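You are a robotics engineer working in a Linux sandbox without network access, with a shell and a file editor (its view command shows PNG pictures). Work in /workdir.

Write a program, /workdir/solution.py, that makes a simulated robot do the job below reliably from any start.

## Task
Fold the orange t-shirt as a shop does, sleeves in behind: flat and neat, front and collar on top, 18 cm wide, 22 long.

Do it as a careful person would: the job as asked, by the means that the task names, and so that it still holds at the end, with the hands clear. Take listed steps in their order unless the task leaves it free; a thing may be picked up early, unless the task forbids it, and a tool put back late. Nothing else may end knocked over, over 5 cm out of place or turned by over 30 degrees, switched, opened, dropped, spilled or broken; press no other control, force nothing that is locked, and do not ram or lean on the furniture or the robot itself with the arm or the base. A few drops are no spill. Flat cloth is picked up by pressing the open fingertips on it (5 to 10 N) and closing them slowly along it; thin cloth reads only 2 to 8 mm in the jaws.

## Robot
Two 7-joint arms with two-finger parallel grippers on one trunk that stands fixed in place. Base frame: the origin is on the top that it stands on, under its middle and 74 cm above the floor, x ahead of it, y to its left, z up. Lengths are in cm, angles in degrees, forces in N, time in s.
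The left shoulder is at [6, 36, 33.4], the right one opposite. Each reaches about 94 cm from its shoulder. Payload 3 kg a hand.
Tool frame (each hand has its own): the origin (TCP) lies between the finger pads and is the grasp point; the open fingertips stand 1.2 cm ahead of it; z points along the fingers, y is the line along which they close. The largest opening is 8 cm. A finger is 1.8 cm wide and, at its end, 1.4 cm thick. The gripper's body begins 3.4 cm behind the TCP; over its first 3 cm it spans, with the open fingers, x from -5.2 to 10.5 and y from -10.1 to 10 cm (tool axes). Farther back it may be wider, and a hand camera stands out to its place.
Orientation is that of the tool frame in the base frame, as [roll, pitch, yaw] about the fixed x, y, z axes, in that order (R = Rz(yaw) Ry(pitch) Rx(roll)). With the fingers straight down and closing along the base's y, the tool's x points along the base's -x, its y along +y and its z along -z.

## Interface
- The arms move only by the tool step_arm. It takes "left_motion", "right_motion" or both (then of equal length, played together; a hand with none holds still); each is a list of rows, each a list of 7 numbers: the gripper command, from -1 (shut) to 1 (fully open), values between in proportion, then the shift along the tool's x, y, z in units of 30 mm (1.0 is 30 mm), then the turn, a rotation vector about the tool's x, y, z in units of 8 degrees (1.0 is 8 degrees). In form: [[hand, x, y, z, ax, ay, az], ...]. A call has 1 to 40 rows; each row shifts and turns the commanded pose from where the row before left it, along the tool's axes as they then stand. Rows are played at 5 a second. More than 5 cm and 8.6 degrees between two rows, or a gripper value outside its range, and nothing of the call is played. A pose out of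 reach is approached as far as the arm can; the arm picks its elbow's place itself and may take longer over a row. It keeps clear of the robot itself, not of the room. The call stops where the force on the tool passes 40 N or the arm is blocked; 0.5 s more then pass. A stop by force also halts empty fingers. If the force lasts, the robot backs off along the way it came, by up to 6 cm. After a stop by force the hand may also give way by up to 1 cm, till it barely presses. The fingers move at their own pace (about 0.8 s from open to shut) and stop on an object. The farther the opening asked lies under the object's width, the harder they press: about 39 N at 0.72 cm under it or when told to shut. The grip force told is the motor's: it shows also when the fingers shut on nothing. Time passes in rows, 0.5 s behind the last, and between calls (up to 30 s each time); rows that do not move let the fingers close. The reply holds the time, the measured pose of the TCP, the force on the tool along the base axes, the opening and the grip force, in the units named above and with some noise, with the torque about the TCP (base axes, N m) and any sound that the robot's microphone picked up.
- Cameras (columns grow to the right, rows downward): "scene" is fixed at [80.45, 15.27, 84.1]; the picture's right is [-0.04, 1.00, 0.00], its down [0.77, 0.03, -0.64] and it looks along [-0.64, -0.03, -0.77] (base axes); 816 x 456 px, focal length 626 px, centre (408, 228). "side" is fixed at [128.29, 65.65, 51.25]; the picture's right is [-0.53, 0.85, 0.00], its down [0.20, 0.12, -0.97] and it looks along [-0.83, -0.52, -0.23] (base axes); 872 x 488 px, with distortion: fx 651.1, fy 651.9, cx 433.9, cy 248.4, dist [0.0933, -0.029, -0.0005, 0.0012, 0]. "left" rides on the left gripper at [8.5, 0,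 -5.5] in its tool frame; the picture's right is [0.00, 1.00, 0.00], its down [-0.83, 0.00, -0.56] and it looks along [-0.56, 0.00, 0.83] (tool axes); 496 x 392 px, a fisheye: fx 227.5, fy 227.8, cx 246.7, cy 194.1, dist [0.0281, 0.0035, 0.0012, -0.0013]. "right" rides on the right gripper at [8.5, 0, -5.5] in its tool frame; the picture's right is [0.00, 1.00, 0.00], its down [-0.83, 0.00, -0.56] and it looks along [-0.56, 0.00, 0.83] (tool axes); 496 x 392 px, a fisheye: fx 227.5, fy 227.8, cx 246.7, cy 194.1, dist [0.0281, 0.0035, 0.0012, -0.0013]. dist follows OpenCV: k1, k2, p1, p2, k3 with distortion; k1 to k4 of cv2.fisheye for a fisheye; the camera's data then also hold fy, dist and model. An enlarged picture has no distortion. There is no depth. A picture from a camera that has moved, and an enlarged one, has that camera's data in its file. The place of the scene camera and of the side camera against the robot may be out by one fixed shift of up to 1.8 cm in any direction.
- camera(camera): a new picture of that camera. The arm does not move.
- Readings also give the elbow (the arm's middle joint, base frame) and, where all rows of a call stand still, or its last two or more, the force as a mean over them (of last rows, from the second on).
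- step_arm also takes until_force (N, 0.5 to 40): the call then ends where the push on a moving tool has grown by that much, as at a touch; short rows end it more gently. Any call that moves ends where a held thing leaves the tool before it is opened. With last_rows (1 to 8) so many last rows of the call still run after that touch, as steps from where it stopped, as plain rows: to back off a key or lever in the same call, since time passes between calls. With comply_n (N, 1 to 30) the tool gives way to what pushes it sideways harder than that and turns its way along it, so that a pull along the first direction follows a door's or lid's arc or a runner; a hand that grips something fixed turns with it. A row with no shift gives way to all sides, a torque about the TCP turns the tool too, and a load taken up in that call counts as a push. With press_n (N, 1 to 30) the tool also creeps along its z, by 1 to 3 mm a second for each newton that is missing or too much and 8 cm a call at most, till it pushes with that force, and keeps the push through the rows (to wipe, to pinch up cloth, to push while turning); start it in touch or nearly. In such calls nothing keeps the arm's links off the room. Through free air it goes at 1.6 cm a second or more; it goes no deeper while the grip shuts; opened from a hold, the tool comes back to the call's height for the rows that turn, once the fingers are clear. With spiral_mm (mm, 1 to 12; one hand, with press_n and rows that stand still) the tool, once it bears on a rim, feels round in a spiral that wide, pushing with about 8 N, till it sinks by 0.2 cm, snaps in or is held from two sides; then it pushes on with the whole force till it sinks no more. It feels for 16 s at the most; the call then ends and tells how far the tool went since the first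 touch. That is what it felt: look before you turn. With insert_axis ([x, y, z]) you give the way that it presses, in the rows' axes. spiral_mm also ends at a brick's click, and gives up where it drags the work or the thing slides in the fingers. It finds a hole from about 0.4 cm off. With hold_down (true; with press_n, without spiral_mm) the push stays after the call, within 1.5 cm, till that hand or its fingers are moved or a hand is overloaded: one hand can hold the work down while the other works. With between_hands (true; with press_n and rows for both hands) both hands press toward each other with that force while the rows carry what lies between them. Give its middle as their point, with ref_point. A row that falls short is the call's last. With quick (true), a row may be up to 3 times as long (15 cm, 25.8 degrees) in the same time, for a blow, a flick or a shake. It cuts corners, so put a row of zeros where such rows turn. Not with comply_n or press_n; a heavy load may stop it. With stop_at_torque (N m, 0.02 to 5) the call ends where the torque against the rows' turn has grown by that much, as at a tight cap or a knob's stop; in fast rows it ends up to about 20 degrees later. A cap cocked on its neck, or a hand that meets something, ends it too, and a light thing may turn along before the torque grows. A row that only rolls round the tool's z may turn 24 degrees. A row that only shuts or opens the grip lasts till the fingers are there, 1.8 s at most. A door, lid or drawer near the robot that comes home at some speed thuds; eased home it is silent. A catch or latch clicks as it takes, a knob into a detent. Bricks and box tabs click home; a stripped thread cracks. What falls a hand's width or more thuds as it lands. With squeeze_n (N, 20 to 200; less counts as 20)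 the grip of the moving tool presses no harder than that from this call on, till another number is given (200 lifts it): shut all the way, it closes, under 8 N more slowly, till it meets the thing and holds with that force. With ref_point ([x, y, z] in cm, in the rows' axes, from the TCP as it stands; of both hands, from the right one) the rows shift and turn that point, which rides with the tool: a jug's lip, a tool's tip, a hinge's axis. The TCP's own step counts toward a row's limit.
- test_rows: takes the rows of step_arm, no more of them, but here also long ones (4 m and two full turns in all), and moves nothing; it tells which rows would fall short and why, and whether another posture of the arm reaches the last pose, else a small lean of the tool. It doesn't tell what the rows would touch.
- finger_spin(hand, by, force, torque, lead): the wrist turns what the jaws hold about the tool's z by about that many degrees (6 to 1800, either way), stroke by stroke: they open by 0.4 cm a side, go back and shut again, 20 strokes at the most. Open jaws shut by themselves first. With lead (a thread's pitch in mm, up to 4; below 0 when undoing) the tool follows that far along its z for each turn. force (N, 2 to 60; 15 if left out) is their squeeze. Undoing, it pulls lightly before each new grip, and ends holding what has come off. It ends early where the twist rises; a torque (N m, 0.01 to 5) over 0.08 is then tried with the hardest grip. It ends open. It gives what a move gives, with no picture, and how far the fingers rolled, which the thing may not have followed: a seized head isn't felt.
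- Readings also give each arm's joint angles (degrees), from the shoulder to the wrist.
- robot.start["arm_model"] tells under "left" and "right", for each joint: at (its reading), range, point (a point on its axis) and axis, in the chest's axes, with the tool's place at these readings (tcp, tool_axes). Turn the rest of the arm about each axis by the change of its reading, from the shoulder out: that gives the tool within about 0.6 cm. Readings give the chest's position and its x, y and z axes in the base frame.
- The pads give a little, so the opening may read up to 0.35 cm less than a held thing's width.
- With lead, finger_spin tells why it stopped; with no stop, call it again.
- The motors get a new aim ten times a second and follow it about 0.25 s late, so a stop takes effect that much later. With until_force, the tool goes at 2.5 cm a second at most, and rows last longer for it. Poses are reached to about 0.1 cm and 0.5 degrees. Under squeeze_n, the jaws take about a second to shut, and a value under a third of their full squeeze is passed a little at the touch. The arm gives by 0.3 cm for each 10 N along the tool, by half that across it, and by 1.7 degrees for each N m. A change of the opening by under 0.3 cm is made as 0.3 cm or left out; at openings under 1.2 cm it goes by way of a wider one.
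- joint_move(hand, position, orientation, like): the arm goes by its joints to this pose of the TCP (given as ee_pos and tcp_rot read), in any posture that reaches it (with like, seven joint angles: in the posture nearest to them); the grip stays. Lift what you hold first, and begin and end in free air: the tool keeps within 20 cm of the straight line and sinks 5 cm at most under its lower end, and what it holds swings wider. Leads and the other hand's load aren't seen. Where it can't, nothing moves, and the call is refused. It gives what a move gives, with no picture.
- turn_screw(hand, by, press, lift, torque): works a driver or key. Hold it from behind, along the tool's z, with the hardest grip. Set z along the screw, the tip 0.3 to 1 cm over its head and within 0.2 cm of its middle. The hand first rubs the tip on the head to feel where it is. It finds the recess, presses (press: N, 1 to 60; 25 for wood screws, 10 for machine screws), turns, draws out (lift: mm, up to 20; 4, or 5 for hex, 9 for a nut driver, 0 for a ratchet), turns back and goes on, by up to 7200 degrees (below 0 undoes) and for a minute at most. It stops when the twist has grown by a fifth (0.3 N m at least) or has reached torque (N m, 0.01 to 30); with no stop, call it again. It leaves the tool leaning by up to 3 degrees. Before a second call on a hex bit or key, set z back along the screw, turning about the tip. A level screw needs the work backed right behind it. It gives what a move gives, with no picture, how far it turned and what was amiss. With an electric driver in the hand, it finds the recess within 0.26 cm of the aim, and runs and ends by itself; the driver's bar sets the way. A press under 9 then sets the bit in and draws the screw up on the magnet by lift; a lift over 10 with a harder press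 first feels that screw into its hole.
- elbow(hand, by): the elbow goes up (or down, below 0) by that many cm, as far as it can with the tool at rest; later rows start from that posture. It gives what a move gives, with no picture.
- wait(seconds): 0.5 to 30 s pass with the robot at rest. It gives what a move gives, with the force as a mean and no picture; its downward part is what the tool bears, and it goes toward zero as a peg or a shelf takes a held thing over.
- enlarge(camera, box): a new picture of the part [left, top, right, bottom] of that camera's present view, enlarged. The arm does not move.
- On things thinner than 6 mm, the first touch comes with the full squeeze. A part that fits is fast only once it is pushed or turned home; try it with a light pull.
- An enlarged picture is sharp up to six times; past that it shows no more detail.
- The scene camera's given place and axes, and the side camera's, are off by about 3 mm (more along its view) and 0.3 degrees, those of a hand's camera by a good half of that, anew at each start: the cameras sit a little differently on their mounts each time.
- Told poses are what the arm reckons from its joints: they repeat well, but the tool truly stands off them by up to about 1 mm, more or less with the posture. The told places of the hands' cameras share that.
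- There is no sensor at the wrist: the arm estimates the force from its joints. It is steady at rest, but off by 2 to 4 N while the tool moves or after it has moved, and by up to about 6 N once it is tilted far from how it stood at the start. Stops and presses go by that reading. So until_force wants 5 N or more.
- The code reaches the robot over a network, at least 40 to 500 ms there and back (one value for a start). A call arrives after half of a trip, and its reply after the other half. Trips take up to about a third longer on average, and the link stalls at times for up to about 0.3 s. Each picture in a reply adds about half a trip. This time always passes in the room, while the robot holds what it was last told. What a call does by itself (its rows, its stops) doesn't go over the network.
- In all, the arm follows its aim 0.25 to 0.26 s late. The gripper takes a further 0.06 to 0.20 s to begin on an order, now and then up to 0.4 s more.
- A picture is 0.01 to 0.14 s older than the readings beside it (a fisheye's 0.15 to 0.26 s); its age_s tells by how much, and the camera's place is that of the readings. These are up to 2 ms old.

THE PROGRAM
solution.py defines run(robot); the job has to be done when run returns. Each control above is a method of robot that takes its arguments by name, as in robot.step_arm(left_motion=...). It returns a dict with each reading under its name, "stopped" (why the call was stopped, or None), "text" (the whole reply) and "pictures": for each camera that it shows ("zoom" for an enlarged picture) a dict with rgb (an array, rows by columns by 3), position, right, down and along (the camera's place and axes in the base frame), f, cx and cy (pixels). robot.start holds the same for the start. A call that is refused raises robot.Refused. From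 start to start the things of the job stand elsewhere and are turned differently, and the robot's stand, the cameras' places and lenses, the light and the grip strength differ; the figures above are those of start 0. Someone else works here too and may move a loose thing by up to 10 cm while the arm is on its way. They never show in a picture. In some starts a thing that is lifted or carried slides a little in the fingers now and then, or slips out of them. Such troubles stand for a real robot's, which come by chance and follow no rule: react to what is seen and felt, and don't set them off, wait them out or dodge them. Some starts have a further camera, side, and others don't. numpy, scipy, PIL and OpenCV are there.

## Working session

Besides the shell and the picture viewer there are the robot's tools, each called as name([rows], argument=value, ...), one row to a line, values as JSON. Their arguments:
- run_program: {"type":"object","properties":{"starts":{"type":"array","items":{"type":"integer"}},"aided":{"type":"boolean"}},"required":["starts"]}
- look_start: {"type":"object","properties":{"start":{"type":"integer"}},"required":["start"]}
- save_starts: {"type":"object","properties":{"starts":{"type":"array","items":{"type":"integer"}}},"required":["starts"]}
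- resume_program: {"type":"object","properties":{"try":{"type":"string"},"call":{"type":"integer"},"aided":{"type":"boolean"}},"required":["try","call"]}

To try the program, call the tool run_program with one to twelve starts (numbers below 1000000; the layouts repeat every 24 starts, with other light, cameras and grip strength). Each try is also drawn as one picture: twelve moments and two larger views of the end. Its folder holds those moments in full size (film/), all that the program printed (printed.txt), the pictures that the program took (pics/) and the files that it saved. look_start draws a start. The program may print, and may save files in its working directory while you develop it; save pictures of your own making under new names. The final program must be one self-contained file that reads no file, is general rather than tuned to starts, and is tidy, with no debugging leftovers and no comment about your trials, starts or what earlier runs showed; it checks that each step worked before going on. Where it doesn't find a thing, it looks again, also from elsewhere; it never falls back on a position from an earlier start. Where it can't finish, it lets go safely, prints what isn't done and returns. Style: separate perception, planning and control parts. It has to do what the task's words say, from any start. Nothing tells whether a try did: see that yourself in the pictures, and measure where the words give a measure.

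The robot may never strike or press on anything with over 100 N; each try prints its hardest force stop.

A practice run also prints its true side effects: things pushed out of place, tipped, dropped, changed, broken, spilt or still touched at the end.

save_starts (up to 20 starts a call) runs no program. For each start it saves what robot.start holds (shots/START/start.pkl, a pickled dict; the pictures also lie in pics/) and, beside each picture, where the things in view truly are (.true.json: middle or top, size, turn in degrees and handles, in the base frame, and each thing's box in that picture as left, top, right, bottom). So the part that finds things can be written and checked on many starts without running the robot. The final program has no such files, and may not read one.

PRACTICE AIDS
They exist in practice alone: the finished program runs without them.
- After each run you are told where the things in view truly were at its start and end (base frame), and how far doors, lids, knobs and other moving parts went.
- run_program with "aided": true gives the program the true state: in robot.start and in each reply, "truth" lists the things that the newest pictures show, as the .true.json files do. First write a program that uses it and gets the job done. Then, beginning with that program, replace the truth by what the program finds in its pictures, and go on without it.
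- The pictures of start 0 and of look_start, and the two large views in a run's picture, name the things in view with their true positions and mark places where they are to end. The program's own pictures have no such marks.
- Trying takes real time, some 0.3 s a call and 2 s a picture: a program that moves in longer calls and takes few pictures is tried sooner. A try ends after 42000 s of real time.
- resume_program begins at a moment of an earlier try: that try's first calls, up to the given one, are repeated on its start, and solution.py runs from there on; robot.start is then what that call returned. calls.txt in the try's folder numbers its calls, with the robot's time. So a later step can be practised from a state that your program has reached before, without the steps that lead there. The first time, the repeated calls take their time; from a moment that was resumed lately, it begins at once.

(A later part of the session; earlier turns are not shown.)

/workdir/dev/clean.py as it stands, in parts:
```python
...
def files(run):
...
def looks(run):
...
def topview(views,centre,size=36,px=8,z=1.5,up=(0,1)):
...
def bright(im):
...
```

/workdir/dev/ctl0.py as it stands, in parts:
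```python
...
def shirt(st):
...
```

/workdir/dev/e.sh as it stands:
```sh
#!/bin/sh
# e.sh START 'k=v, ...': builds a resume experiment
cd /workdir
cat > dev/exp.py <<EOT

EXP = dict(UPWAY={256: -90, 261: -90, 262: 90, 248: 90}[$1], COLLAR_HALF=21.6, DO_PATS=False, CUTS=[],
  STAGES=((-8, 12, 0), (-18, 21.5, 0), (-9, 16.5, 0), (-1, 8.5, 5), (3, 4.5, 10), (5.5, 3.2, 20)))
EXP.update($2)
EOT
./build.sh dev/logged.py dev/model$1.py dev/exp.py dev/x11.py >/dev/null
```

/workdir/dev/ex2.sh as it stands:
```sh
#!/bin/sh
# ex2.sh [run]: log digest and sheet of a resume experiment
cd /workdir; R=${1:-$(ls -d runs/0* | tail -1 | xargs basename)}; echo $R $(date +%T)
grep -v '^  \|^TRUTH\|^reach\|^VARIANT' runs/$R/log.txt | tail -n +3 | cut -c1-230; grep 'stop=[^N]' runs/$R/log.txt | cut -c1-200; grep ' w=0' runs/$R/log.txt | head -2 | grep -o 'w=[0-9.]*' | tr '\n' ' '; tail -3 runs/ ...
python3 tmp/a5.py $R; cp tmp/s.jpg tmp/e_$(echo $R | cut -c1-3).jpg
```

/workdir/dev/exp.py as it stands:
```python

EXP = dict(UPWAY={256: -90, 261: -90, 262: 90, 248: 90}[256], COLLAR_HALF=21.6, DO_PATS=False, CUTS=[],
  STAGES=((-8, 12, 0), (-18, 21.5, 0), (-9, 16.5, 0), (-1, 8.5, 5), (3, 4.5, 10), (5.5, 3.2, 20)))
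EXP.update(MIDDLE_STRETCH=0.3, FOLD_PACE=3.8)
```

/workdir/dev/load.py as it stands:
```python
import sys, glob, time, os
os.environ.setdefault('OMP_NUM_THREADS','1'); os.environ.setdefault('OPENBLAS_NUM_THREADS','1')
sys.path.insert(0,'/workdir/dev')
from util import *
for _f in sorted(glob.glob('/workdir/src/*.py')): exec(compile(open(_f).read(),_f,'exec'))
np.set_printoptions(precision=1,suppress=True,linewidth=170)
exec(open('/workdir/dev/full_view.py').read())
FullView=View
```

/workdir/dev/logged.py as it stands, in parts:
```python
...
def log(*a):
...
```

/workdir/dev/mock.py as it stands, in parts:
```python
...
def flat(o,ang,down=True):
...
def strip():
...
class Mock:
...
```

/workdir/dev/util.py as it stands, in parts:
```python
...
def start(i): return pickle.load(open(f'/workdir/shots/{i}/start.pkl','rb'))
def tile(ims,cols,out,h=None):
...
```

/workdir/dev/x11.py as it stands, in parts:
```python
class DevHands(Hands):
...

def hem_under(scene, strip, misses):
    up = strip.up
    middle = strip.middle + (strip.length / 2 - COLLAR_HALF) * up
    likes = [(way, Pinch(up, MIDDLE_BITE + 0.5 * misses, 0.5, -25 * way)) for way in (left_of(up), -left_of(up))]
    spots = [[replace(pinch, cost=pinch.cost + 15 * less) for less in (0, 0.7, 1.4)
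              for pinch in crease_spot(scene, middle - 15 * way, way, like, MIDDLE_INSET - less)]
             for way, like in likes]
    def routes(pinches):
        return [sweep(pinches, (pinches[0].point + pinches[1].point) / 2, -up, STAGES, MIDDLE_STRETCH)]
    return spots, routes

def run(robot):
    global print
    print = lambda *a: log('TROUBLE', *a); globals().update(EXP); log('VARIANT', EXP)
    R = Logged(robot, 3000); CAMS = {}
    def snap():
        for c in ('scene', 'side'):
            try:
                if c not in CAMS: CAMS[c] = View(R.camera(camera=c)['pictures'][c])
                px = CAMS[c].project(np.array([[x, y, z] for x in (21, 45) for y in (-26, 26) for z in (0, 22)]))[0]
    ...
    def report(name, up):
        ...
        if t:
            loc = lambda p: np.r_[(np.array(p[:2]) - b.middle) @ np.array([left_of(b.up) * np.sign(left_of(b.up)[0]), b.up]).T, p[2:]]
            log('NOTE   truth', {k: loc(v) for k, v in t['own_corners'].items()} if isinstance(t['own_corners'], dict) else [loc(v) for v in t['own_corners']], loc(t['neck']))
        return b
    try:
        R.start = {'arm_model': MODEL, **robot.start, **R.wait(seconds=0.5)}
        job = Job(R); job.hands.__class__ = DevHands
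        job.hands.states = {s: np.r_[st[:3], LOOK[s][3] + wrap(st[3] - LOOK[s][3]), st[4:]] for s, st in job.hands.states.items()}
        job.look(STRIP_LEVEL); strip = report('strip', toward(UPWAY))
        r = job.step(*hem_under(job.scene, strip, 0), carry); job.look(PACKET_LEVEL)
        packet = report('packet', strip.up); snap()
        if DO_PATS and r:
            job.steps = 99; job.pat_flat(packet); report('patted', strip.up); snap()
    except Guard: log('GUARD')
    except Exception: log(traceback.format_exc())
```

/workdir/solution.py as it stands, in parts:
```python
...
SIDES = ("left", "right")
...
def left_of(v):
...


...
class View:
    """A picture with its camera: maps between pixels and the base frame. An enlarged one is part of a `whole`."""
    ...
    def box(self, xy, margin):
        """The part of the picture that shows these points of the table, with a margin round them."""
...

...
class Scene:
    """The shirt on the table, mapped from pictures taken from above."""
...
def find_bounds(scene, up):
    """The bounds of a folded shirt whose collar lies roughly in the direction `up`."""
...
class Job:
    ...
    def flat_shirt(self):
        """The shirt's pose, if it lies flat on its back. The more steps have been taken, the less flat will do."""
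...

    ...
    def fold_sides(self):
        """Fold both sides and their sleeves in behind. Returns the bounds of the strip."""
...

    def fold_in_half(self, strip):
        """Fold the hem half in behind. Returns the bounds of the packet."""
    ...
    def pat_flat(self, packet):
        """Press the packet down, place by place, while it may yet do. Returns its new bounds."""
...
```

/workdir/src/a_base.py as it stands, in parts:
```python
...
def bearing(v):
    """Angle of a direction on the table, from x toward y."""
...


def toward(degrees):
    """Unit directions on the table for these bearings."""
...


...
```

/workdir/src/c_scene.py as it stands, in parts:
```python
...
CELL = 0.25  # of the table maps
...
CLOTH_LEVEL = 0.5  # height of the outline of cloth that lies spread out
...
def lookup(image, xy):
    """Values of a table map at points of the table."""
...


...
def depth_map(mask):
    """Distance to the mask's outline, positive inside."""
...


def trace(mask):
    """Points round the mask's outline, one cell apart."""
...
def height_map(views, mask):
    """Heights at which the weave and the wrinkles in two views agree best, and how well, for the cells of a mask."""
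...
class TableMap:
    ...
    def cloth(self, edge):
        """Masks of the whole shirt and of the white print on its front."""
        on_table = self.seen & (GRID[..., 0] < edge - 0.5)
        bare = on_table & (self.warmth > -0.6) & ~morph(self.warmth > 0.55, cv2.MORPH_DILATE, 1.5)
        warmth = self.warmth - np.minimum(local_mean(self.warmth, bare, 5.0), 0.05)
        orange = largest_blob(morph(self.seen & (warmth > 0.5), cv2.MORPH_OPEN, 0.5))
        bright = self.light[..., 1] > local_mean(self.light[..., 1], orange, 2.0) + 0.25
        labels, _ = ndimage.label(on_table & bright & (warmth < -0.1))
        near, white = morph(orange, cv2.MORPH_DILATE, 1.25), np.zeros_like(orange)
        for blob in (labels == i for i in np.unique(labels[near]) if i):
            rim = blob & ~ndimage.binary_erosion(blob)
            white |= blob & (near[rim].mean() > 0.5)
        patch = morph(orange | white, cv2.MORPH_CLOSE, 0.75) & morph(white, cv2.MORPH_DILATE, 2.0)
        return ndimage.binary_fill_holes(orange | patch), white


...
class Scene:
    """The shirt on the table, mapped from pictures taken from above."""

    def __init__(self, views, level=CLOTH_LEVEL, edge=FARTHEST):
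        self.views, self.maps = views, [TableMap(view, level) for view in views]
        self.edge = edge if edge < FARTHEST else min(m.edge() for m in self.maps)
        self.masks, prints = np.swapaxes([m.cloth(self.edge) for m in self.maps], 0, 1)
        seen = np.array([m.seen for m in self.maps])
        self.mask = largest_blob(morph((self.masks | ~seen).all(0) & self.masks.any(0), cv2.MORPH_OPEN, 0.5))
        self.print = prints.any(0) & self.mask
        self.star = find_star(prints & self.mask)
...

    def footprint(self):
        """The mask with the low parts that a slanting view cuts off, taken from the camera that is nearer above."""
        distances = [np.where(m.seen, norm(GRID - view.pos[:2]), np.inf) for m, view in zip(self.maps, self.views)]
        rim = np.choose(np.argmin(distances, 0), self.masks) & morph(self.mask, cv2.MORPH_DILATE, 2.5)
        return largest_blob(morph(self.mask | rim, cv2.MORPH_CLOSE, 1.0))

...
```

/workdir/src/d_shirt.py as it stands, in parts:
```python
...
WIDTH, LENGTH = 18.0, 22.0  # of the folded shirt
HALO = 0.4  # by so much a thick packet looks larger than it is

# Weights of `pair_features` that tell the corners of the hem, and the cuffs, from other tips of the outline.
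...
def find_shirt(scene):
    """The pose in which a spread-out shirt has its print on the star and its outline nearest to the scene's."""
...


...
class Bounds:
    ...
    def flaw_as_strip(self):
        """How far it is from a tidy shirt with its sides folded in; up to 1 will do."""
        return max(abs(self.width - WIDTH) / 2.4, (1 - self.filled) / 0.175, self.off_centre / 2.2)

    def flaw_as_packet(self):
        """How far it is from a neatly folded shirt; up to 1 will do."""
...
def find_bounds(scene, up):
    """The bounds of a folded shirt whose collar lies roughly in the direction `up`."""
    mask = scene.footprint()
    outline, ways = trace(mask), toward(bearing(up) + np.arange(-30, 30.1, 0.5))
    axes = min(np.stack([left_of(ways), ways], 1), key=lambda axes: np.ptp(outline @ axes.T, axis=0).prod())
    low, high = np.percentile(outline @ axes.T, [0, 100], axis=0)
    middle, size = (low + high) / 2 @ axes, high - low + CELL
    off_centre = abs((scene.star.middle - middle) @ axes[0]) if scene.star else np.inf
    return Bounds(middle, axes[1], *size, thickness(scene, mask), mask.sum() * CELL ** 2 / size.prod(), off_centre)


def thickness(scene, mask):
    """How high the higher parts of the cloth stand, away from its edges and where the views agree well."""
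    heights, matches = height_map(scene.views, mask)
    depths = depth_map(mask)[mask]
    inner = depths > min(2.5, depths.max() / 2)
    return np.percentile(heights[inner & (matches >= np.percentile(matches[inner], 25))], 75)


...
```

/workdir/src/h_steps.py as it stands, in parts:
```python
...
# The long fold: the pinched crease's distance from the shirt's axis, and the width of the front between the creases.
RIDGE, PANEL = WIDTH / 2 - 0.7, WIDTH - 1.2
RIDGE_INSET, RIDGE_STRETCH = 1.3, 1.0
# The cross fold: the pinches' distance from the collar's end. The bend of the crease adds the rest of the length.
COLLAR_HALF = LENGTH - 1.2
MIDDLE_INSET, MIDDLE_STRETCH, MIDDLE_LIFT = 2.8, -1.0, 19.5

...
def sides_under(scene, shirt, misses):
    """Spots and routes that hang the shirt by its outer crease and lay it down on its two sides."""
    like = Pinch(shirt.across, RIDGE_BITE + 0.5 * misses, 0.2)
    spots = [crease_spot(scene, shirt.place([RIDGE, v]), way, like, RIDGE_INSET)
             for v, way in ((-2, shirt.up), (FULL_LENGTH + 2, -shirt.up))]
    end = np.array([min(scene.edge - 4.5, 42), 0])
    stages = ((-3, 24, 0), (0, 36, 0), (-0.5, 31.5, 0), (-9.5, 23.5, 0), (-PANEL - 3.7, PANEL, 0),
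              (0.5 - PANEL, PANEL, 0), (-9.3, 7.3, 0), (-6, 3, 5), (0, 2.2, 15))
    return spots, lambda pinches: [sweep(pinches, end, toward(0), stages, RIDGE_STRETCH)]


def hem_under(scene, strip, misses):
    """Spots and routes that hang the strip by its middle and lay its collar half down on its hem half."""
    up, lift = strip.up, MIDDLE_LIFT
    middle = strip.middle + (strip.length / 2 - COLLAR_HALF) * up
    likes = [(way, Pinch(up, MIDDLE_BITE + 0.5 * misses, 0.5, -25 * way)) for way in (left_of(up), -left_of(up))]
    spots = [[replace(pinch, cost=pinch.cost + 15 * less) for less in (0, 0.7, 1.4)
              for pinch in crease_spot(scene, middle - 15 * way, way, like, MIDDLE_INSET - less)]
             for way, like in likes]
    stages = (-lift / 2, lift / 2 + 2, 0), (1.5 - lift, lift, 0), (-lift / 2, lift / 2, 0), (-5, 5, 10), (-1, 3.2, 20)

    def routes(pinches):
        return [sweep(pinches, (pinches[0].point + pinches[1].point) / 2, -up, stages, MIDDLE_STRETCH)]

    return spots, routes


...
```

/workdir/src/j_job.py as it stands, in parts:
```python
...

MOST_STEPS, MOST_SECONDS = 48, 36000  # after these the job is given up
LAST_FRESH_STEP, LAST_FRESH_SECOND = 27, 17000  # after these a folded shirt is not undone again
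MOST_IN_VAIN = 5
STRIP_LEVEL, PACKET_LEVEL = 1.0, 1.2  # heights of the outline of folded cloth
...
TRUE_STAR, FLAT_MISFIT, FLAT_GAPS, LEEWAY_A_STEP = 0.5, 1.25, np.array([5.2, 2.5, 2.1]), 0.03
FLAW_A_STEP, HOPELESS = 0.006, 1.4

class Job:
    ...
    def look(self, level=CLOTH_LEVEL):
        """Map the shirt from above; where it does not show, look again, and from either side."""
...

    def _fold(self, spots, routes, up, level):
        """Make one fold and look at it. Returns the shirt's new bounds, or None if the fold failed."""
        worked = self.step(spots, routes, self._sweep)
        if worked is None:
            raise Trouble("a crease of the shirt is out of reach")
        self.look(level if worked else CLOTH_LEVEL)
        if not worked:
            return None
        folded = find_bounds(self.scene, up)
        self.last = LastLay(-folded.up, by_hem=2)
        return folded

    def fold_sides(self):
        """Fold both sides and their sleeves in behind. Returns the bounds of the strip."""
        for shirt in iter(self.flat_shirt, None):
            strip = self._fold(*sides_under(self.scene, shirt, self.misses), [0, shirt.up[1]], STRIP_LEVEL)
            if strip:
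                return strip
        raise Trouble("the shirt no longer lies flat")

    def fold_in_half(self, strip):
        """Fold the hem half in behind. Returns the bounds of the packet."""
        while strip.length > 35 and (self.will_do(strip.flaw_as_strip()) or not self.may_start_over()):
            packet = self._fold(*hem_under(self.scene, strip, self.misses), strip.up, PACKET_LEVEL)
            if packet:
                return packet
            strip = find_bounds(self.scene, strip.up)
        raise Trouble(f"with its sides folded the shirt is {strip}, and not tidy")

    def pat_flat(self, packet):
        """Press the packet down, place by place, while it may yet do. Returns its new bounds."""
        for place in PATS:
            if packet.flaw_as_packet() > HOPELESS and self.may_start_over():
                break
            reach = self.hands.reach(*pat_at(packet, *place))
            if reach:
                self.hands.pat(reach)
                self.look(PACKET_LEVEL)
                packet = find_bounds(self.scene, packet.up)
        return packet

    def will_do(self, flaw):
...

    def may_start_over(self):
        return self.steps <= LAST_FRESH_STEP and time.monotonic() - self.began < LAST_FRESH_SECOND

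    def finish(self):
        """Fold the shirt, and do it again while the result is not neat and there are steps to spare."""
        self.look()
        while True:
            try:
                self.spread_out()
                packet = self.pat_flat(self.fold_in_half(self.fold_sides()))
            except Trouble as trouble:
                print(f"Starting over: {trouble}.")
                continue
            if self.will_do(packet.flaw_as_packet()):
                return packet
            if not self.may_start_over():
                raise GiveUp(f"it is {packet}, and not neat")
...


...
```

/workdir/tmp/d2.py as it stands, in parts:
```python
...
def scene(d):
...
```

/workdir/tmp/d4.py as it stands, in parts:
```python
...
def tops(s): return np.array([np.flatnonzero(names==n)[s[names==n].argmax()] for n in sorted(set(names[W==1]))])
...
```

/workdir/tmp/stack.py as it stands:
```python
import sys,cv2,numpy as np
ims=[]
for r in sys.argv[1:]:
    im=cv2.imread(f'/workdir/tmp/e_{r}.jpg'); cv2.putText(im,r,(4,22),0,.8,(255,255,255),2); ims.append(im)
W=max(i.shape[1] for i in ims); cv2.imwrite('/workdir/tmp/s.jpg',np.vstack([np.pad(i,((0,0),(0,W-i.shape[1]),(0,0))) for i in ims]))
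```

View /workdir/tmp/s.jpg

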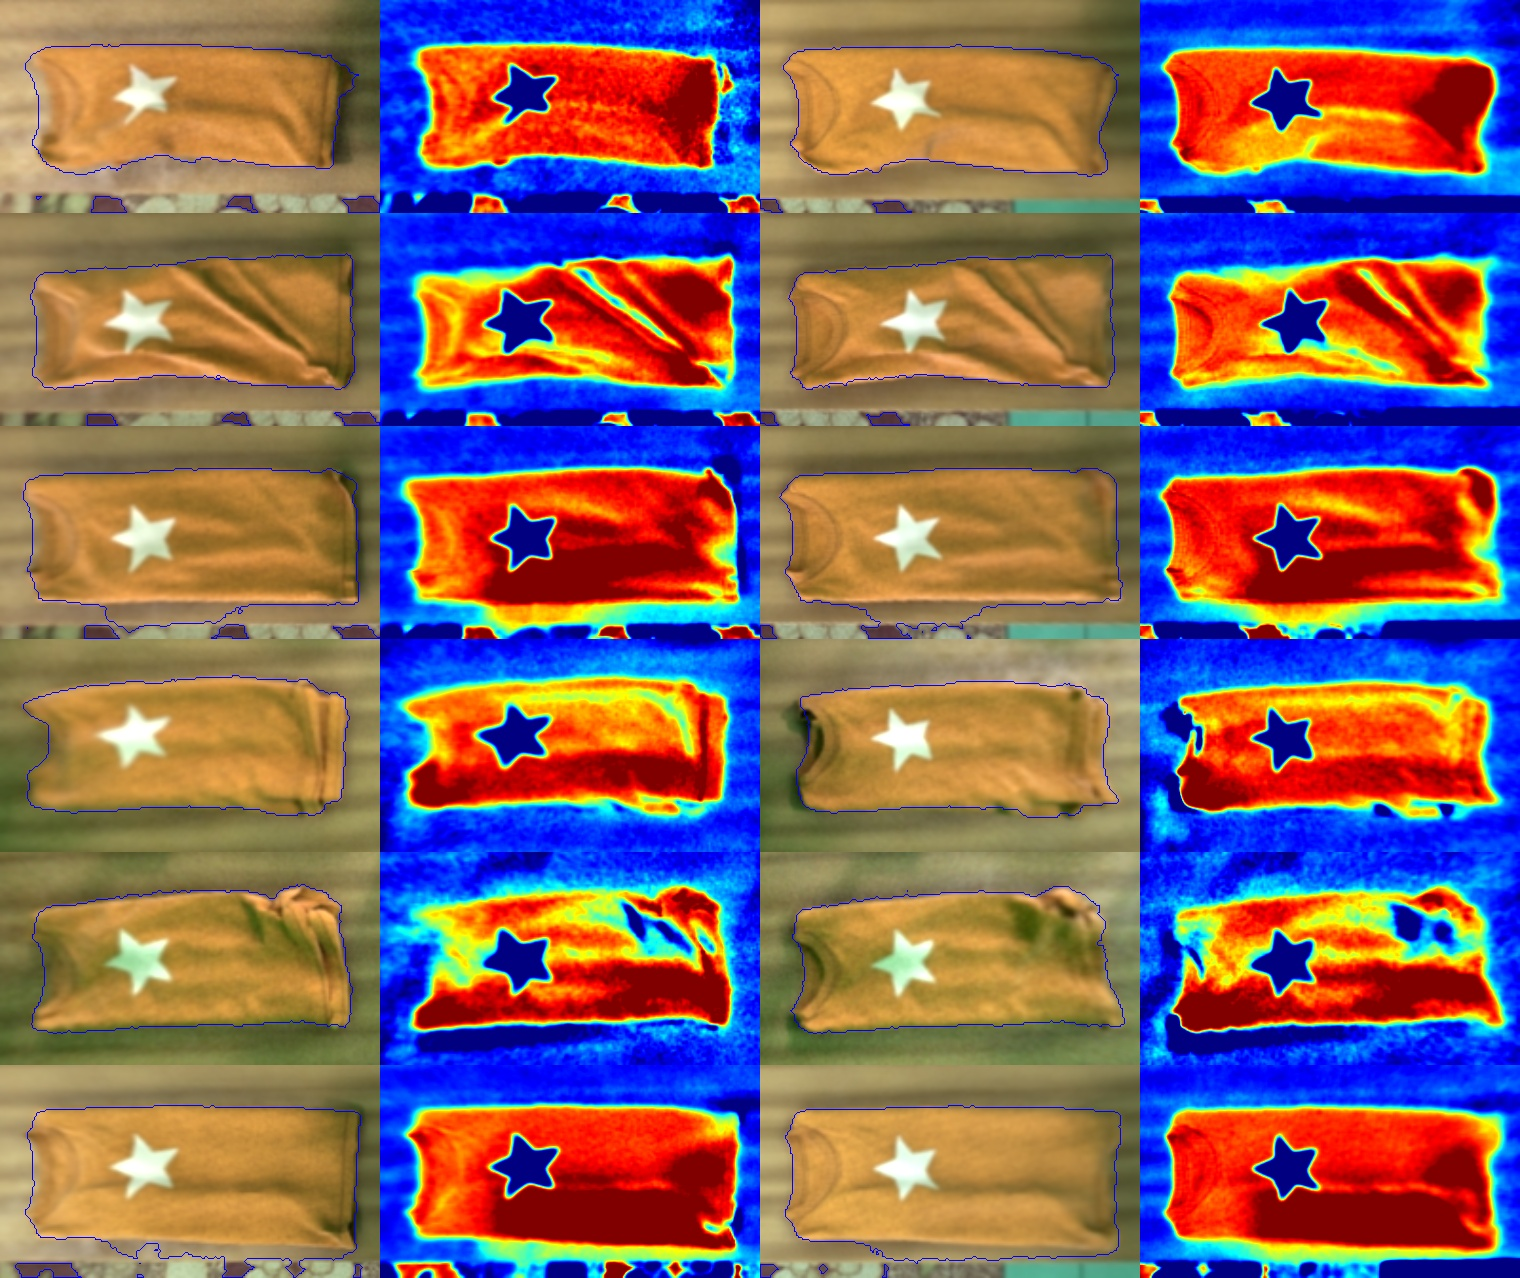

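```bash
cd /workdir; python3 - <<'EOF'
import re
def sub(f,a,b,n=1):
    s=open(f).read(); assert s.count(a)>=1,(f,a); open(f,'w').write(s.replace(a,b) if n==0 else s.replace(a,b,n))
sub('src/c_scene.py','''    """The shirt on the table, mapped from pictures taken from above."""
''','''    """The shirt on the table, mapped from pictures taken from above. Folded cloth has its outline at a higher level."""
''')
sub('src/c_scene.py','''cv2.MORPH_OPEN, 0.5))
        self.print = prints''','''cv2.MORPH_OPEN, 0.5))
        if level > CLOTH_LEVEL:
            self.mask = self._footprint()
        self.print = prints''')
sub('src/c_scene.py','def footprint(self)','def _footprint(self)')
sub('src/d_shirt.py','''    mask = scene.footprint()
    outline, ways = trace(mask), toward(bearing(up) + np.arange(-30, 30.1, 0.5))
''','''    outline, ways = scene.outline, toward(bearing(up) + np.arange(-30, 30.1, 0.5))
''')
sub('src/d_shirt.py','thickness(scene, mask), mask.sum() * CELL ** 2 / size.prod(), off_centre)','thickness(scene), scene.area / size.prod(), off_centre)')
sub('src/d_shirt.py','def thickness(scene, mask):','def thickness(scene):')
sub('src/d_shirt.py','''    heights, matches = height_map(scene.views, mask)
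    depths = depth_map(mask)[mask]
''','''    heights, matches = height_map(scene.views, scene.mask)
    depths = scene.depth[scene.mask]
''')
sub('src/d_shirt.py','''HALO = 0.4  # by so much a thick packet looks larger than it is
''','''STRIP_WIDTH = WIDTH - 1.2  # with only the sides folded in; these creases open a little during the cross fold
HALO = 0.4  # by so much a thick packet looks larger than it is
''')
sub('src/d_shirt.py','abs(self.width - WIDTH) / 2.4','abs(self.width - STRIP_WIDTH) / 2.6')
sub('src/h_steps.py','RIDGE, PANEL = WIDTH / 2 - 0.7, WIDTH - 1.2','RIDGE, PANEL = STRIP_WIDTH / 2 - 0.6, STRIP_WIDTH - 1.0')
sub('src/h_steps.py','''COLLAR_HALF = LENGTH - 1.2
MIDDLE_INSET, MIDDLE_STRETCH, MIDDLE_LIFT = 2.8, -1.0, 19.5''','''COLLAR_HALF = LENGTH - 0.4
MIDDLE_INSET, MIDDLE_STRETCH = 2.2, 0.3''')
sub('src/h_steps.py','(0.5 - PANEL, PANEL, 0), (-9.3, 7.3, 0), (-6, 3, 5)','(0.5 - PANEL, PANEL, 0), (7.3 - PANEL, 7.0, 0), (-5.6, 3, 5)')
sub('src/h_steps.py','''    """Spots and routes that hang the strip by its middle and lay its collar half down on its hem half."""
    up, lift = strip.up, MIDDLE_LIFT
''','''    """Spots and routes that hang the strip by its middle and lay its collar half down on its hem half.

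    The hem must swing clear of the table, and then be drawn out taut, or its end stays turned under.
    """
    up = strip.up
''')
sub('src/h_steps.py','for less in (0, 0.7, 1.4)','for less in (0, 0.5, 1.0)')
sub('src/h_steps.py','stages = (-lift / 2, lift / 2 + 2, 0), (1.5 - lift, lift, 0), (-lift / 2, lift / 2, 0), (-5, 5, 10), (-1, 3.2, 20)',
 'stages = (-8, 12, 0), (-18, 22.3, 0), (-9, 17, 0), (-1, 8.5, 5), (3, 4.5, 10), (5.5, 3.2, 20)')
# job
sub('src/j_job.py','''MOST_STEPS, MOST_SECONDS = 48, 36000  # after these the job is given up
LAST_FRESH_STEP, LAST_FRESH_SECOND = 27, 17000  # after these a folded shirt is not undone again
''','''MOST_STEPS, MOST_SECONDS = 60, 36000  # after these the job is given up
LAST_FRESH_STEP, LAST_FRESH_SECOND = 36, 20000  # after these only a hopeless fold is undone again
''')
sub('src/j_job.py','''    def _fold(self, spots, routes, up, level):
        """Make one fold and look at it. Returns the shirt's new bounds, or None if the fold failed."""''','''    def _fold(self, spots, routes, up, level, new_level):
        """Make one fold and look at it. Returns the shirt's new bounds, or None if the fold failed."""''')
sub('src/j_job.py','self.look(level if worked else CLOTH_LEVEL)','self.look(new_level if worked else level)')
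sub('src/j_job.py','[0, shirt.up[1]], STRIP_LEVEL)','[0, shirt.up[1]], CLOTH_LEVEL, STRIP_LEVEL)')
sub('src/j_job.py','strip.up, PACKET_LEVEL)','strip.up, STRIP_LEVEL, PACKET_LEVEL)')
sub('src/j_job.py','(self.will_do(strip.flaw_as_strip()) or not self.may_start_over()):','self.worth_keeping(strip.flaw_as_strip()):')
sub('src/j_job.py','if packet.flaw_as_packet() > HOPELESS and self.may_start_over():','if packet.flaw_as_packet() > HOPELESS:')
sub('src/j_job.py','''    def may_start_over(self):
        return self.steps <= LAST_FRESH_STEP and time.monotonic() - self.began < LAST_FRESH_SECOND
''','''    def worth_keeping(self, flaw):
        """Whether a fold is better left as it is than done again, with the steps and the time that remain."""
        late = self.steps > LAST_FRESH_STEP or time.monotonic() - self.began > LAST_FRESH_SECOND
        return self.will_do(flaw) or late and flaw < HOPELESS
''')
sub('src/j_job.py','if not self.may_start_over():','if self.worth_keeping(packet.flaw_as_packet()):')
sub('src/j_job.py','FLAW_A_STEP, HOPELESS = 0.006, 1.4','FLAW_A_STEP, HOPELESS = 0.006, 1.6')
EOF
grep -n 'footprint\|may_start_over\|MIDDLE_LIFT' src/*; awk 'length>120{print FILENAME": "FNR}' src/*; python3 tmp/a6.py 'MIDDLE_INSET=2.7' | awk '{printf "%s | ", $0; if(NR%2==0)print ""}' | cut -c1-200
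```

```text
src/c_scene.py:168:            self.mask = self._footprint()
src/c_scene.py:182:    def _footprint(self):
240#317 w19.7 up-90 cost 6 breach 0.14 span 12.2 pc [0, 0] | 240#468 w18.4 up-92 cost 7 breach 0.11 span 11.8 pc [0, 0] | 
240#681 w17.3 up90 cost 4 breach 0.10 span 10.0 pc [0, 8] | 242#114 w17.9 up-90 cost 7 breach 0.13 span 10.0 pc [0, 0] | 
242#216 w17.5 up91 cost 2 breach 0.05 span 11.0 pc [0, 0] | 243#132 w16.9 up-90 cost 12 breach 0.17 span 9.2 pc [0, 8] | 
243#250 w17.7 up90 cost 4 breach 0.15 span 11.0 pc [0, 0] | 245#154 w17.2 up-88 cost 2 breach 0.04 span 9.2 pc [8, 0] | 
245#161 w17.1 up-88 cost 6 breach 0.14 span 9.0 pc [8, 0] | 245#287 w17.1 up-90 cost 3 breach 0.13 span 9.5 pc [8, 0] | 
248#73 w18.2 up90 cost 3 breach 0.08 span 10.5 pc [0, 0] | 251#190 w18.7 up-88 cost 9 breach 0.21 span 10.2 pc [0, 0] | 
251#302 w18.5 up90 cost 2 breach 0.05 span 11.0 pc [0, 0] | 251#470 w16.9 up90 cost 5 breach 0.37 span 9.5 pc [0, 0] | 
251#579 w17.7 up-90 cost 9 breach 0.39 span 10.3 pc [0, 0] | 253#95 w17.5 up-90 cost 3 breach 0.12 span 9.2 pc [8, 0] | 
254#96 w17.3 up-90 cost 7 breach 0.34 span 9.8 pc [0, 0] | 254#395 w17.1 up-88 cost 6 breach 0.39 span 8.0 pc [8, 15] | 
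254#490 w17.4 up-88 cost 13 breach 0.36 span 9.5 pc [0, 8] | 254#599 w16.8 up-88 cost 23 breach 0.68 span 8.5 pc [0, 0] | 
254#733 w22.4 up-91 cost 2 breach 0.21 span 10.7 pc [8, 0] | 256#113 w17.2 up-90 cost 4 breach 0.17 span 11.0 pc [0, 0] | 
256#329 w17.6 up-90 cost 12 breach 0.19 span 8.5 pc [0, 0] | 256#447 w17.5 up-90 cost 2 breach 0.05 span 10.0 pc [8, 0] | 
259#115 w18.5 up-86 cost 11 breach 0.14 span 8.5 pc [0, 8] | 259#363 w17.4 up-90 cost 18 breach 0.43 span 10.0 pc [0, 0] | 
261#95 w17.9 up-89 cost 13 breach 0.17 span 9.5 pc [0, 8] | 261#231 w17.1 up-90 cost 7 breach 0.12 span 9.2 pc [0, 0] | 
261#323 w18.5 up90 cost 3 breach 0.09 span 12.0 pc [0, 0] | 262#72 w19.3 up90 cost 2 breach 0.15 span 11.2 pc [0, 0] | 
262#362 w18.8 up-90 cost 5 breach 0.10 span 11.2 pc [0, 0] | 262#488 w18.3 up-88 cost 2 breach 0.06 span 11.3 pc [0, 0] | 
262#786 w19.5 up-90 cost 2 breach 0.05 span 11.5 pc [0, 0] | 
```

```bash
cd /workdir; python3 - <<'EOF'
s=open('dev/x11.py').read()
a=s.index('def hem_under'); b=s.index('def run(robot)')
s=s[:a]+s[b:]
a=s.index("        job.look(STRIP_LEVEL)"); b=s.index("    except Guard")
s=s[:a]+'''        job.look(); job.steps = 15; log('flat', job.flat_shirt()); log('')
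        strip = job.fold_sides(); report('strip', strip.up)
        packet = job.fold_in_half(strip); report('packet', strip.up)
        if DO_PATS: job.pat_flat(packet); report('patted', strip.up)
        snap()
'''+s[b:]
open('dev/x12.py','w').write(s)
EOF
sed -e 's/x11.py/x12.py/' -e 's/ COLLAR_HALF=21.6,//' dev/e.sh > dev/f.sh; chmod +x dev/f.sh
cat > tmp/a5.py <<'EOF'
exec(open('/workdir/dev/clean.py').read())
run=sys.argv[1]; F=files(run); Z=[f for f in F if f.endswith('zoom.png')]
ims=[bright(pic(f)['rgb']) for f in Z][-2:]
ims=[cv2.resize(im,(int(im.shape[1]*300/im.shape[0]),300),interpolation=cv2.INTER_AREA)[:,60:-60] for im in ims]
L=looks(run); tops=[]
for k in (L[1:3]+L[3:][-1:]):
    views=[View(pic(k['l'])),View(pic(k['r']))]; sc=Scene(views,PACKET_LEVEL); up=np.array([0,-1.]) if sc.star is None or (sc.star.middle[1]>sc.centre[1])==(sc.area<550) else np.array([0,1.])
    b=find_bounds(sc,up)
    if b.length>33: im=bright(topview(views,b.middle,50,6,1.5,b.up))[:,70:230].copy()
    else: im=bright(topview(views,b.middle,30,10,1.5,b.up)); cv2.rectangle(im,(60,40),(240,260),(0,0,255),1)
    tops.append(im)
tile(ims+tops,5,'/workdir/tmp/s.jpg')
EOF
sed -n 55,76p runs/030_start261/calls.txt | tr '\n' ';'; dev/f.sh 261 'DO_PATS=True'
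cat > tmp/u9.py <<'EOF'
exec(open('/workdir/dev/mock.py').read())
exec(compile(open('/workdir/solution.py').read(),'solution.py','exec'))
os.chdir('/workdir/tmp'); open('log.txt','w')
A=EXP['UPWAY']; up=toward(A); c=np.array([32.5,0.]); box=lambda c,l:np.array([c+a*8.3*left_of(up)+b*l*up for a,b in((1,1),(1,-1),(-1,-1),(-1,1))])
o=np.array([27,0])-22*up
m=Mock(int(sys.argv[1]),[(*flat(o,A),(o+29.5*up,A)),(box(c,22),np.zeros((5,2)),(c+7.5*up,A)),(box(c+6*up,11),np.zeros((5,2)),(c+2*up,A))])
_cam=m.camera
m.camera=lambda camera:_cam(camera) if camera in SIDES else {'pictures':{camera:m.start['pictures'][camera]}}
run(m); os.system("grep -v '^  \\|^TRUTH' log.txt | cut -c1-200")
EOF
python3 tmp/u9.py 261
```

```text
55 132.3 s step_arm;56 133.7 s step_arm;57 135.3 s step_arm;58 139.4 s step_arm;59 139.6 s camera;60 139.9 s camera;61 146.8 s step_arm;62 147.0 s camera;63 147.3 s camera;64 149.3 s step_arm;65 150.2 s step_arm;66 151.1 s step_arm;67 153.4 s step_arm;68 158.5 s step_arm;69 163.5 s step_arm;70 164.8 s step_arm;71 166.3 s step_arm;72 168.6 s step_arm;73 169.9 s joint_move;74 170.1 s camera;75 170.3 s camera;76 175.1 s step_arm;VARIANT {'UPWAY': -90, 'DO_PATS': True, 'CUTS': [], 'STAGES': ((-8, 12, 0), (-18, 21.5, 0), (-9, 16.5, 0), (-1, 8.5, 5), (3, 4.5, 10), (5.5, 3.2, 20))}
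flat Shirt(hem=array([27. , 22.1]), up=array([-0., -1.]))

reach [array([34.8, 20.8]), array([ 34.8, -18.5])] 2s (('left', 'right'), 13, 0.2, [(array([34.8, 20.8]), 0, 0, 3.6), (array([ 34.8, -18.5]), 0, 0, 3.6)], [array([ 34.8,  19.4,   8.4, -89.4,   0.1,  -
NOTE strip [17.  44.3  7.5] 99 off 0.1 z None open None mid [32.4  0. ] up -90.0
NOTE   truth [array([-32.4,  -0. ,   0. ]), array([-32.4,  -0. ,   0. ]), array([-32.4,  -0. ,   0. ]), array([-32.4,  -0. ,   0. ])] [-32.4  -0.    0. ]
reach [array([26.4, -0.5]), array([38.4, -0.5])] 1s (('left', 'right'), 2, 0.08, [(array([26.4, -0.5]), -90, 0, 5.5), (array([38.4, -0.5]), -90, 0, 5.5)], [array([  23. ,   -0.5,    7.7, -180.1,  -25.
NOTE packet [17.  22.7  0.7] 97 off 0.1 z None open None mid [32.4 -6. ] up -90.0
NOTE   truth [array([-32.4,  -6. ,   0. ]), array([-32.4,  -6. ,   0. ]), array([-32.4,  -6. ,   0. ]), array([-32.4,  -6. ,   0. ])] [-32.4  -6.    0. ]
reach [array([28.2,  2.8])] 0s (('left',), 0, 0.01, [(array([28.2,  2.8]), 0, 0, 4.0)], [array([ 28.2,   2.2,   8.5, -90. ,   0. ,  -4.2,  28.2,   2.8,   8. , -90. ,   0. ,  -2.2])])
reach [array([36.6,  2.8])] 0s (('right',), 0, 0.0, [(array([36.6,  2.8]), 0, 0, 4.0)], [array([36.6,  2.8,  8.5, 90. ,  0. ,  0. , 36.6,  2.8,  8. , 90. ,  0. ,  0. ])])
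reach [array([28.2, -2.9])] 0s (('left',), 1, 0.07, [(array([28.2, -2.9]), 0, 0, 4.0)], [array([  28.2,   -4.5,    8.3, -268.8,    0.2,  -11.5,   28.2,   -2.9,    8. , -268. ,   -1.7,   -5.4])])
reach [array([36.6, -2.9])] 0s (('left',), 0, 0.0, [(array([36.6, -2.9]), 0, 0, 4.0)], [array([ 36.6,  -2.9,   8.5, -90. ,  -0. ,  -0. ,  36.6,  -2.9,   8. , -90. ,   0. ,   0. ])])
reach [array([28.2, -8.6])] 0s (('left',), 0, 0.0, [(array([28.2, -8.6]), 0, 0, 4.0)], [array([ 28.2,  -8.6,   8.5, -90. ,   0. ,  -0. ,  28.2,  -8.6,   8. , -90. ,   0. ,   0. ])])
reach [array([36.6, -8.6])] 0s (('left',), 0, 0.0, [(array([36.6, -8.6]), 0, 0, 4.0)], [array([ 36.6,  -8.6,   8.5, -90. ,  -0. ,  -0. ,  36.6,  -8.6,   8. , -90. ,   0. ,   0. ])])
NOTE patted [17.  22.7  0.7] 97 off 0.1 z None open None mid [32.4 -6. ] up -90.0
NOTE   truth [array([-32.4,  -6. ,   0. ]), array([-32.4,  -6. ,   0. ]), array([-32.4,  -6. ,   0. ]), array([-32.4,  -6. ,   0. ])] [-32.4  -6.    0. ]
```

resume_program(try="030_start261", call=60, aided=true)

```text
start 261: the program ran to its end; ended at 277 s after 91 calls; force stops 0; side effects: none; picture: runs/039_start261/film.png
truly, at the start (base frame, cm): orange t-shirt middle [17.5, 6.7, 2.8], its own corners (two of the hem, then the upper outer ends) [[16.6, 13.2, 0.2], [9.7, 7.0, 0.2], [8.5, 3.1, 0.1], [23.2, 14.0, 0.1]], the middle of its top edge [19.7, -3.3, 0.2], 20% lying open
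truly, at the end (base frame, cm): orange t-shirt middle [33.8, -3.8, 1.3], its own corners (two of the hem, then the upper outer ends) [[41.2, -11.9, 0.4], [26.6, -12.4, 0.4], [38.8, -7.7, 1.3], [29.8, -9.0, 2.1]], the middle of its top edge [32.2, -14.1, 0.2], 27% lying open
```

```bash
cd /workdir; dev/ex2.sh; cp bak/solution030.py solution.py
```

```text
039_start261 23:08:14
NOTE strip [18.3 43.   1.4] 89 off 0.5 z 3.8 open 0.48 mid [33.5 -1.9] up -90.0
NOTE   truth [array([  6.4, -19.9,   0.2]), array([ -4. , -20.8,   0.2]), array([ 6.8, 10.7,  0.1]), array([-4.4, 13. ,  1. ])] [-0.6 19.8  0.2]
NOTE packet [19.6 22.7  2.9] 87 off 0.5 z 4.7 open 0.27 mid [33.5 -4.9] up -87.0
NOTE   truth [array([7.5, 6.9, 0.7]), array([-7.2,  7.1,  0.5]), array([5.2, 2.9, 1.6]), array([-3.9,  4.2,  2.5])] [-1.7  9.5  0.2]
NOTE patted [19.7 23.2  2.2] 88 off 1.1 z 3.6 open 0.27 mid [33.7 -4.2] up -90.0
NOTE   truth [array([7.5, 7.7, 0.4]), array([-7.1,  8.2,  0.4]), array([5.1, 3.5, 1.3]), array([-3.9,  4.8,  2.1])] [-1.5  9.9  0.2]
w=0.29 w=0.4 T=1426
```

View /workdir/tmp/s.jpg

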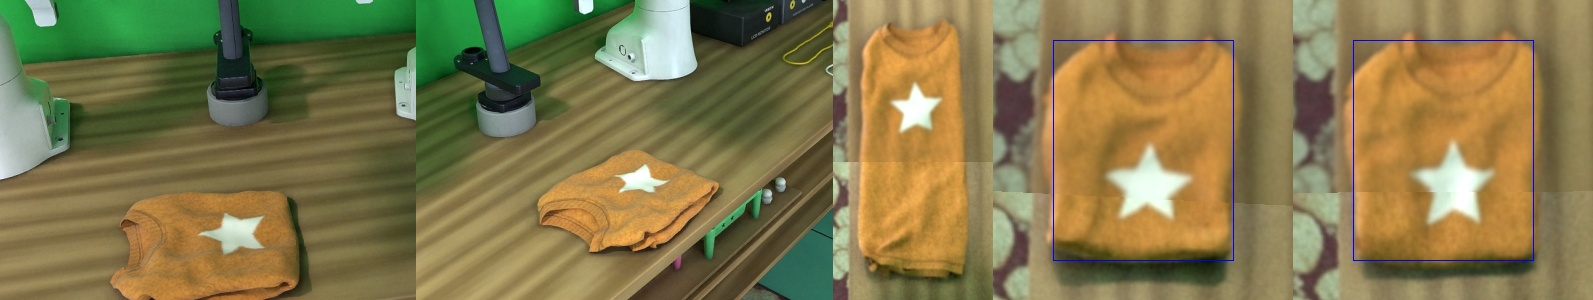

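```bash
cd /workdir; cat > tmp/b1.py <<'EOF'
exec(open('/workdir/dev/clean.py').read())
def profile(k,level,up,vs):
    views=[View(pic(k['l'])),View(pic(k['r']))]; sc=Scene(views,level); b=find_bounds(sc,up)
    ac=left_of(b.up)*np.sign(left_of(b.up)[0]); u=np.arange(-14,14,.1); o=sc.star.middle; row=[]
    for v in vs:
        m=lookup(sc.depth,o+(v-29.5)*b.up+u[:,None]*ac)>0; row.append([u[m].min(),u[m].max()] if m.any() else [np.nan]*2)
    return np.array(row).T,b,views,o
if __name__=='__main__':
  ims=[]
  for a in sys.argv[1:]:
    run,i=a.split(':'); L=looks(run); i=int(i)
    views=[View(pic(L[i-1]['l'])),View(pic(L[i-1]['r']))]; sc=Scene(views); up=find_shirt(sc).up
    ims.append(bright(topview(views,sc.centre,54,8,.5,up)))
    p,b,views,o=profile(L[i],1.0,up,(4,10,16,22,28,34,39)); print(run,'strip star x %.1f'%o[0],'\n',p,np.diff(p,axis=0)); ims.append(bright(topview(views,b.middle,54,8,1,b.up))[:,110:322])
    p,b,views,o=profile(L[i+1],1.2,up,(25,28,31,34,37,40)); print(' packet\n',p,np.diff(p,axis=0)); ims.append(bright(topview(views,b.middle,30,14.4,1.5,b.up)))
  tile(ims,3,'/workdir/tmp/s.jpg')
EOF
python3 tmp/b1.py 030_start261:4 039_start261:1; grep '^reach' runs/039_start261/log.txt | head -2 | cut -c1-520;  grep ' w=0' runs/039_start261/log.txt | cut -c1-80
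```

```text
030_start261 strip star x 32.4 
 [[-7.9 -7.7 -8.1 -7.6 -7.5 -7.3 -7.4]
 [ 8.5  9.4  9.4  9.4  8.9  9.3  9.6]] [[16.4 17.1 17.5 17.  16.4 16.6 17. ]]
 packet
 [[-6.9 -7.6 -8.3 -8.8 -9.3 -9.8]
 [10.6 10.4  9.9  9.6 10.7  9.7]] [[17.5 18.  18.2 18.4 20.  19.5]]
039_start261 strip star x 33.0 
 [[-8.1 -8.6 -8.6 -8.1 -7.8 -7.5 -7.2]
 [ 7.8  9.5  9.3  9.1  8.6  9.1  8.7]] [[15.9 18.1 17.9 17.2 16.4 16.6 15.9]]
 packet
 [[-8.1 -8.  -8.5 -8.9 -9.3 -9. ]
 [ 9.8  9.6 10.  10.1  9.9  9.5]] [[17.9 17.6 18.5 19.  19.2 18.5]]
reach [array([35.4, 23.4]), array([36.4, -8.1])] 7s (('left', 'right'), 8, 0.12, [(array([35.4, 23.7]), 22, 8, 3.6), (array([36.4, -8.1]), 2, 0, 3.6)], [array([ 36. ,  22.2,   8.3, -68.2,   4.3, -10.7,  40.2,  16.4,   2.2, -70. ,  15.7,  -0.6]), array([ 36.4,  -7.3,   8.5,  91.7,  -0.2,   5.4,  40.2, -16.4,   2.2,  90. ,  15.6,   0.6])])
reach [array([27.3, -1.8]), array([39.3, -1.8])] 2s (('left', 'right'), 2, 0.09, [(array([27.3, -1.8]), -90, 0, 5.5), (array([39.3, -1.8]), -90, 0, 5.5)], [array([  23.9,   -1.8,    7.7, -180. ,  -25.1,   -0. ,   27.1,    3.7,    3.2, -179.9,  -28. ,   14.5]), array([ 42.8,  -1.8,   7.7, 180. ,  26.1,  -0. ,  39.4,   3.7,   3.2, 180.1,  28.5,  18.8])])
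      l p=[35.19, 24.12, 2.31] F=[-0.1, -1.0, -0.5] w=0.29 q=[33, 14, -11, 162, 
      r p=[36.38, -8.3, 2.31] F=[0.3, -1.0, 0.2] w=0.4 q=[49, 21, -6, 149, -9, 1
      l p=[36.21, 16.3, 29.46] F=[1.5, -0.9, -0.4] w=0.29 q=[31, -29, 3, 152, 1,
      r p=[36.2, -16.28, 29.54] F=[1.6, -1.9, 0.2] w=0.4 q=[37, -29, -4, 152, -3
      l p=[40.61, 16.25, 3.36] F=[-0.6, -1.5, 1.2] w=0.29 q=[18, 20, 10, 146, 7,
      r p=[40.51, -16.33, 3.41] F=[-0.1, -0.5, -0.7] w=0.36 q=[24, 19, 4, 146, 1
      l p=[27.47, -1.88, 2.5] F=[-1.8, -0.7, 0.2] w=0.68 q=[47, 24, 12, 142, -89
      r p=[38.99, -1.81, 2.56] F=[0.6, -1.7, -0.6] w=0.48 q=[37, 31, 5, 125, 20,
      l p=[26.66, 3.85, 4.32] F=[3.2, -2.0, 2.5] w=0.66 q=[41, 16, 14, 152, -132
      r p=[39.96, 4.14, 4.16] F=[-2.8, -1.7, 0.3] w=0.47 q=[44, 41, 4, 103, 6, 7
```

View /workdir/tmp/s.jpg

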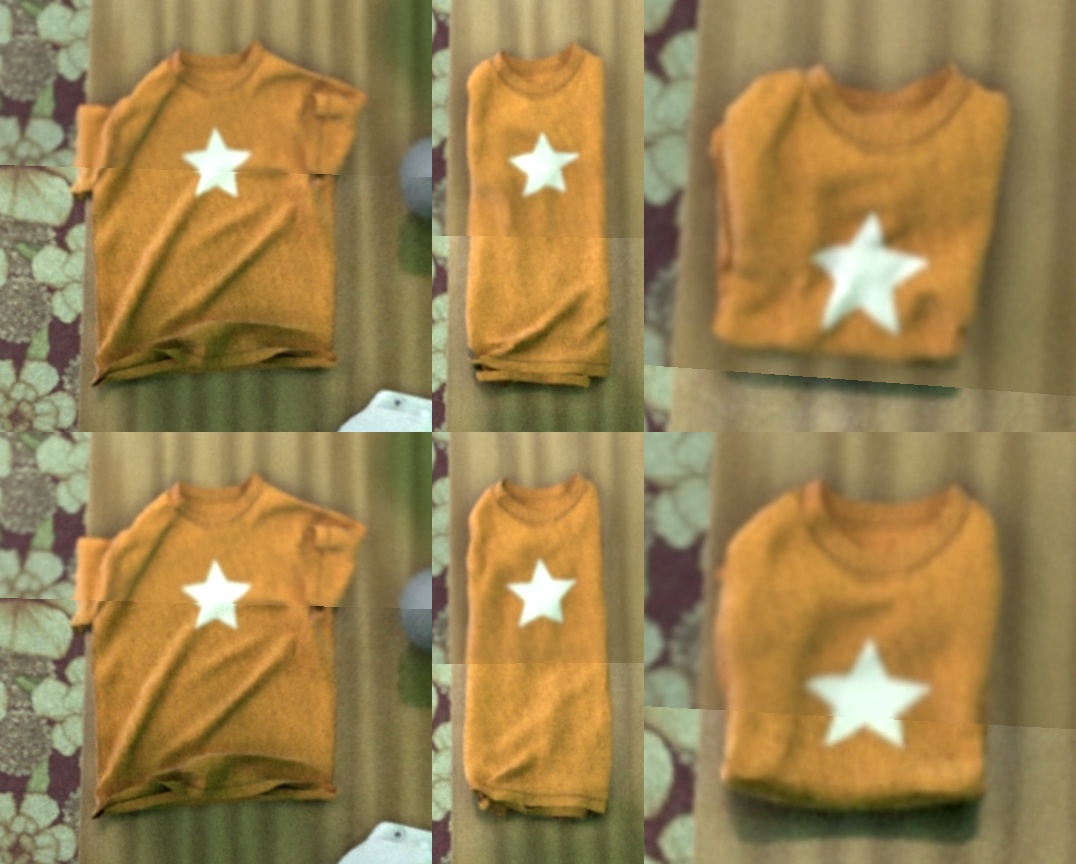

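```bash
cd /workdir; cat > tmp/b2.py <<'EOF'
__name__='x'; exec(open('/workdir/tmp/b1.py').read())
R=pickle.load(open(f'/workdir/tmp/looks{sys.argv[1]}.pkl','rb'))
for kind,level,vs in (('strip',1.0,(4,10,16,22,28,34,39)),('packet',1.2,(25,28,31,34,37,40))):
    P=np.array([profile(r,level,r['up'],vs)[0] for res in R.values() for r in res if r['kind']==kind and r['star'] is not None])
    print(kind,len(P),vs,'\n median',np.nanmedian(P,0),'\n iqr',np.subtract(*np.nanpercentile(P,[75,25],axis=0)),'\n width',np.nanmedian(np.diff(P,axis=1),0))
EOF
python3 tmp/b2.py 030
```

```text
strip 33 (4, 10, 16, 22, 28, 34, 39) 
 median [[-7.4 -7.7 -8.  -7.8 -7.4 -7.2 -7.2]
 [ 9.   9.   9.   8.8  8.8  8.9  9.3]] 
 iqr [[2.  1.5 1.2 1.3 1.1 1.  1.6]
 [1.  0.9 0.9 1.  0.9 1.1 0.9]] 
 width [[16.3 16.9 16.7 16.4 16.  16.1 16.2]]
packet 28 (25, 28, 31, 34, 37, 40) 
 median [[-7.3 -7.8 -8.2 -8.6 -8.9 -8.4]
 [ 8.6  8.9  9.3  9.7 10.1  9.7]] 
 iqr [[1.3 1.4 1.5 1.5 1.8 1.7]
 [1.4 1.3 1.2 1.2 1.5 1. ]] 
 width [[16.2 16.6 17.4 18.4 19.1 18.1]]
```

```bash
cd /workdir; python3 - <<'EOF'
def sub(f,a,b):
    s=open(f).read(); assert s.count(a)==1,(f,a); open(f,'w').write(s.replace(a,b))
sub('src/h_steps.py','RIDGE, PANEL = STRIP_WIDTH / 2 - 0.6, STRIP_WIDTH - 1.0','RIDGE, PANEL = STRIP_WIDTH / 2 - 0.9, STRIP_WIDTH - 1.0')
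sub('src/h_steps.py','''    stages = ((-3, 24, 0), (0, 36, 0), (-0.5, 31.5, 0), (-9.5, 23.5, 0), (-PANEL - 3.7, PANEL, 0),
              (0.5 - PANEL, PANEL, 0), (7.3 - PANEL, 7.0, 0), (-5.6, 3, 5), (0, 2.2, 15))''','''    sleeve_down, hem_down = (0, RIDGE + 23.2, 0), (7.3 - PANEL, RIDGE + 15.2, 0)
    stages = ((-3, 24, 0), (0, 36, 0), sleeve_down, hem_down, (-PANEL - 3.7, PANEL, 0), (0.5 - PANEL, PANEL, 0),
              (7.3 - PANEL, 7.0, 0), (-5.6, 3, 5), (0, 2.2, 15))''')
EOF
dev/f.sh 261 'DO_PATS=False'; python3 tmp/u9.py 261 | grep -c NOTE
```

```text
4
```

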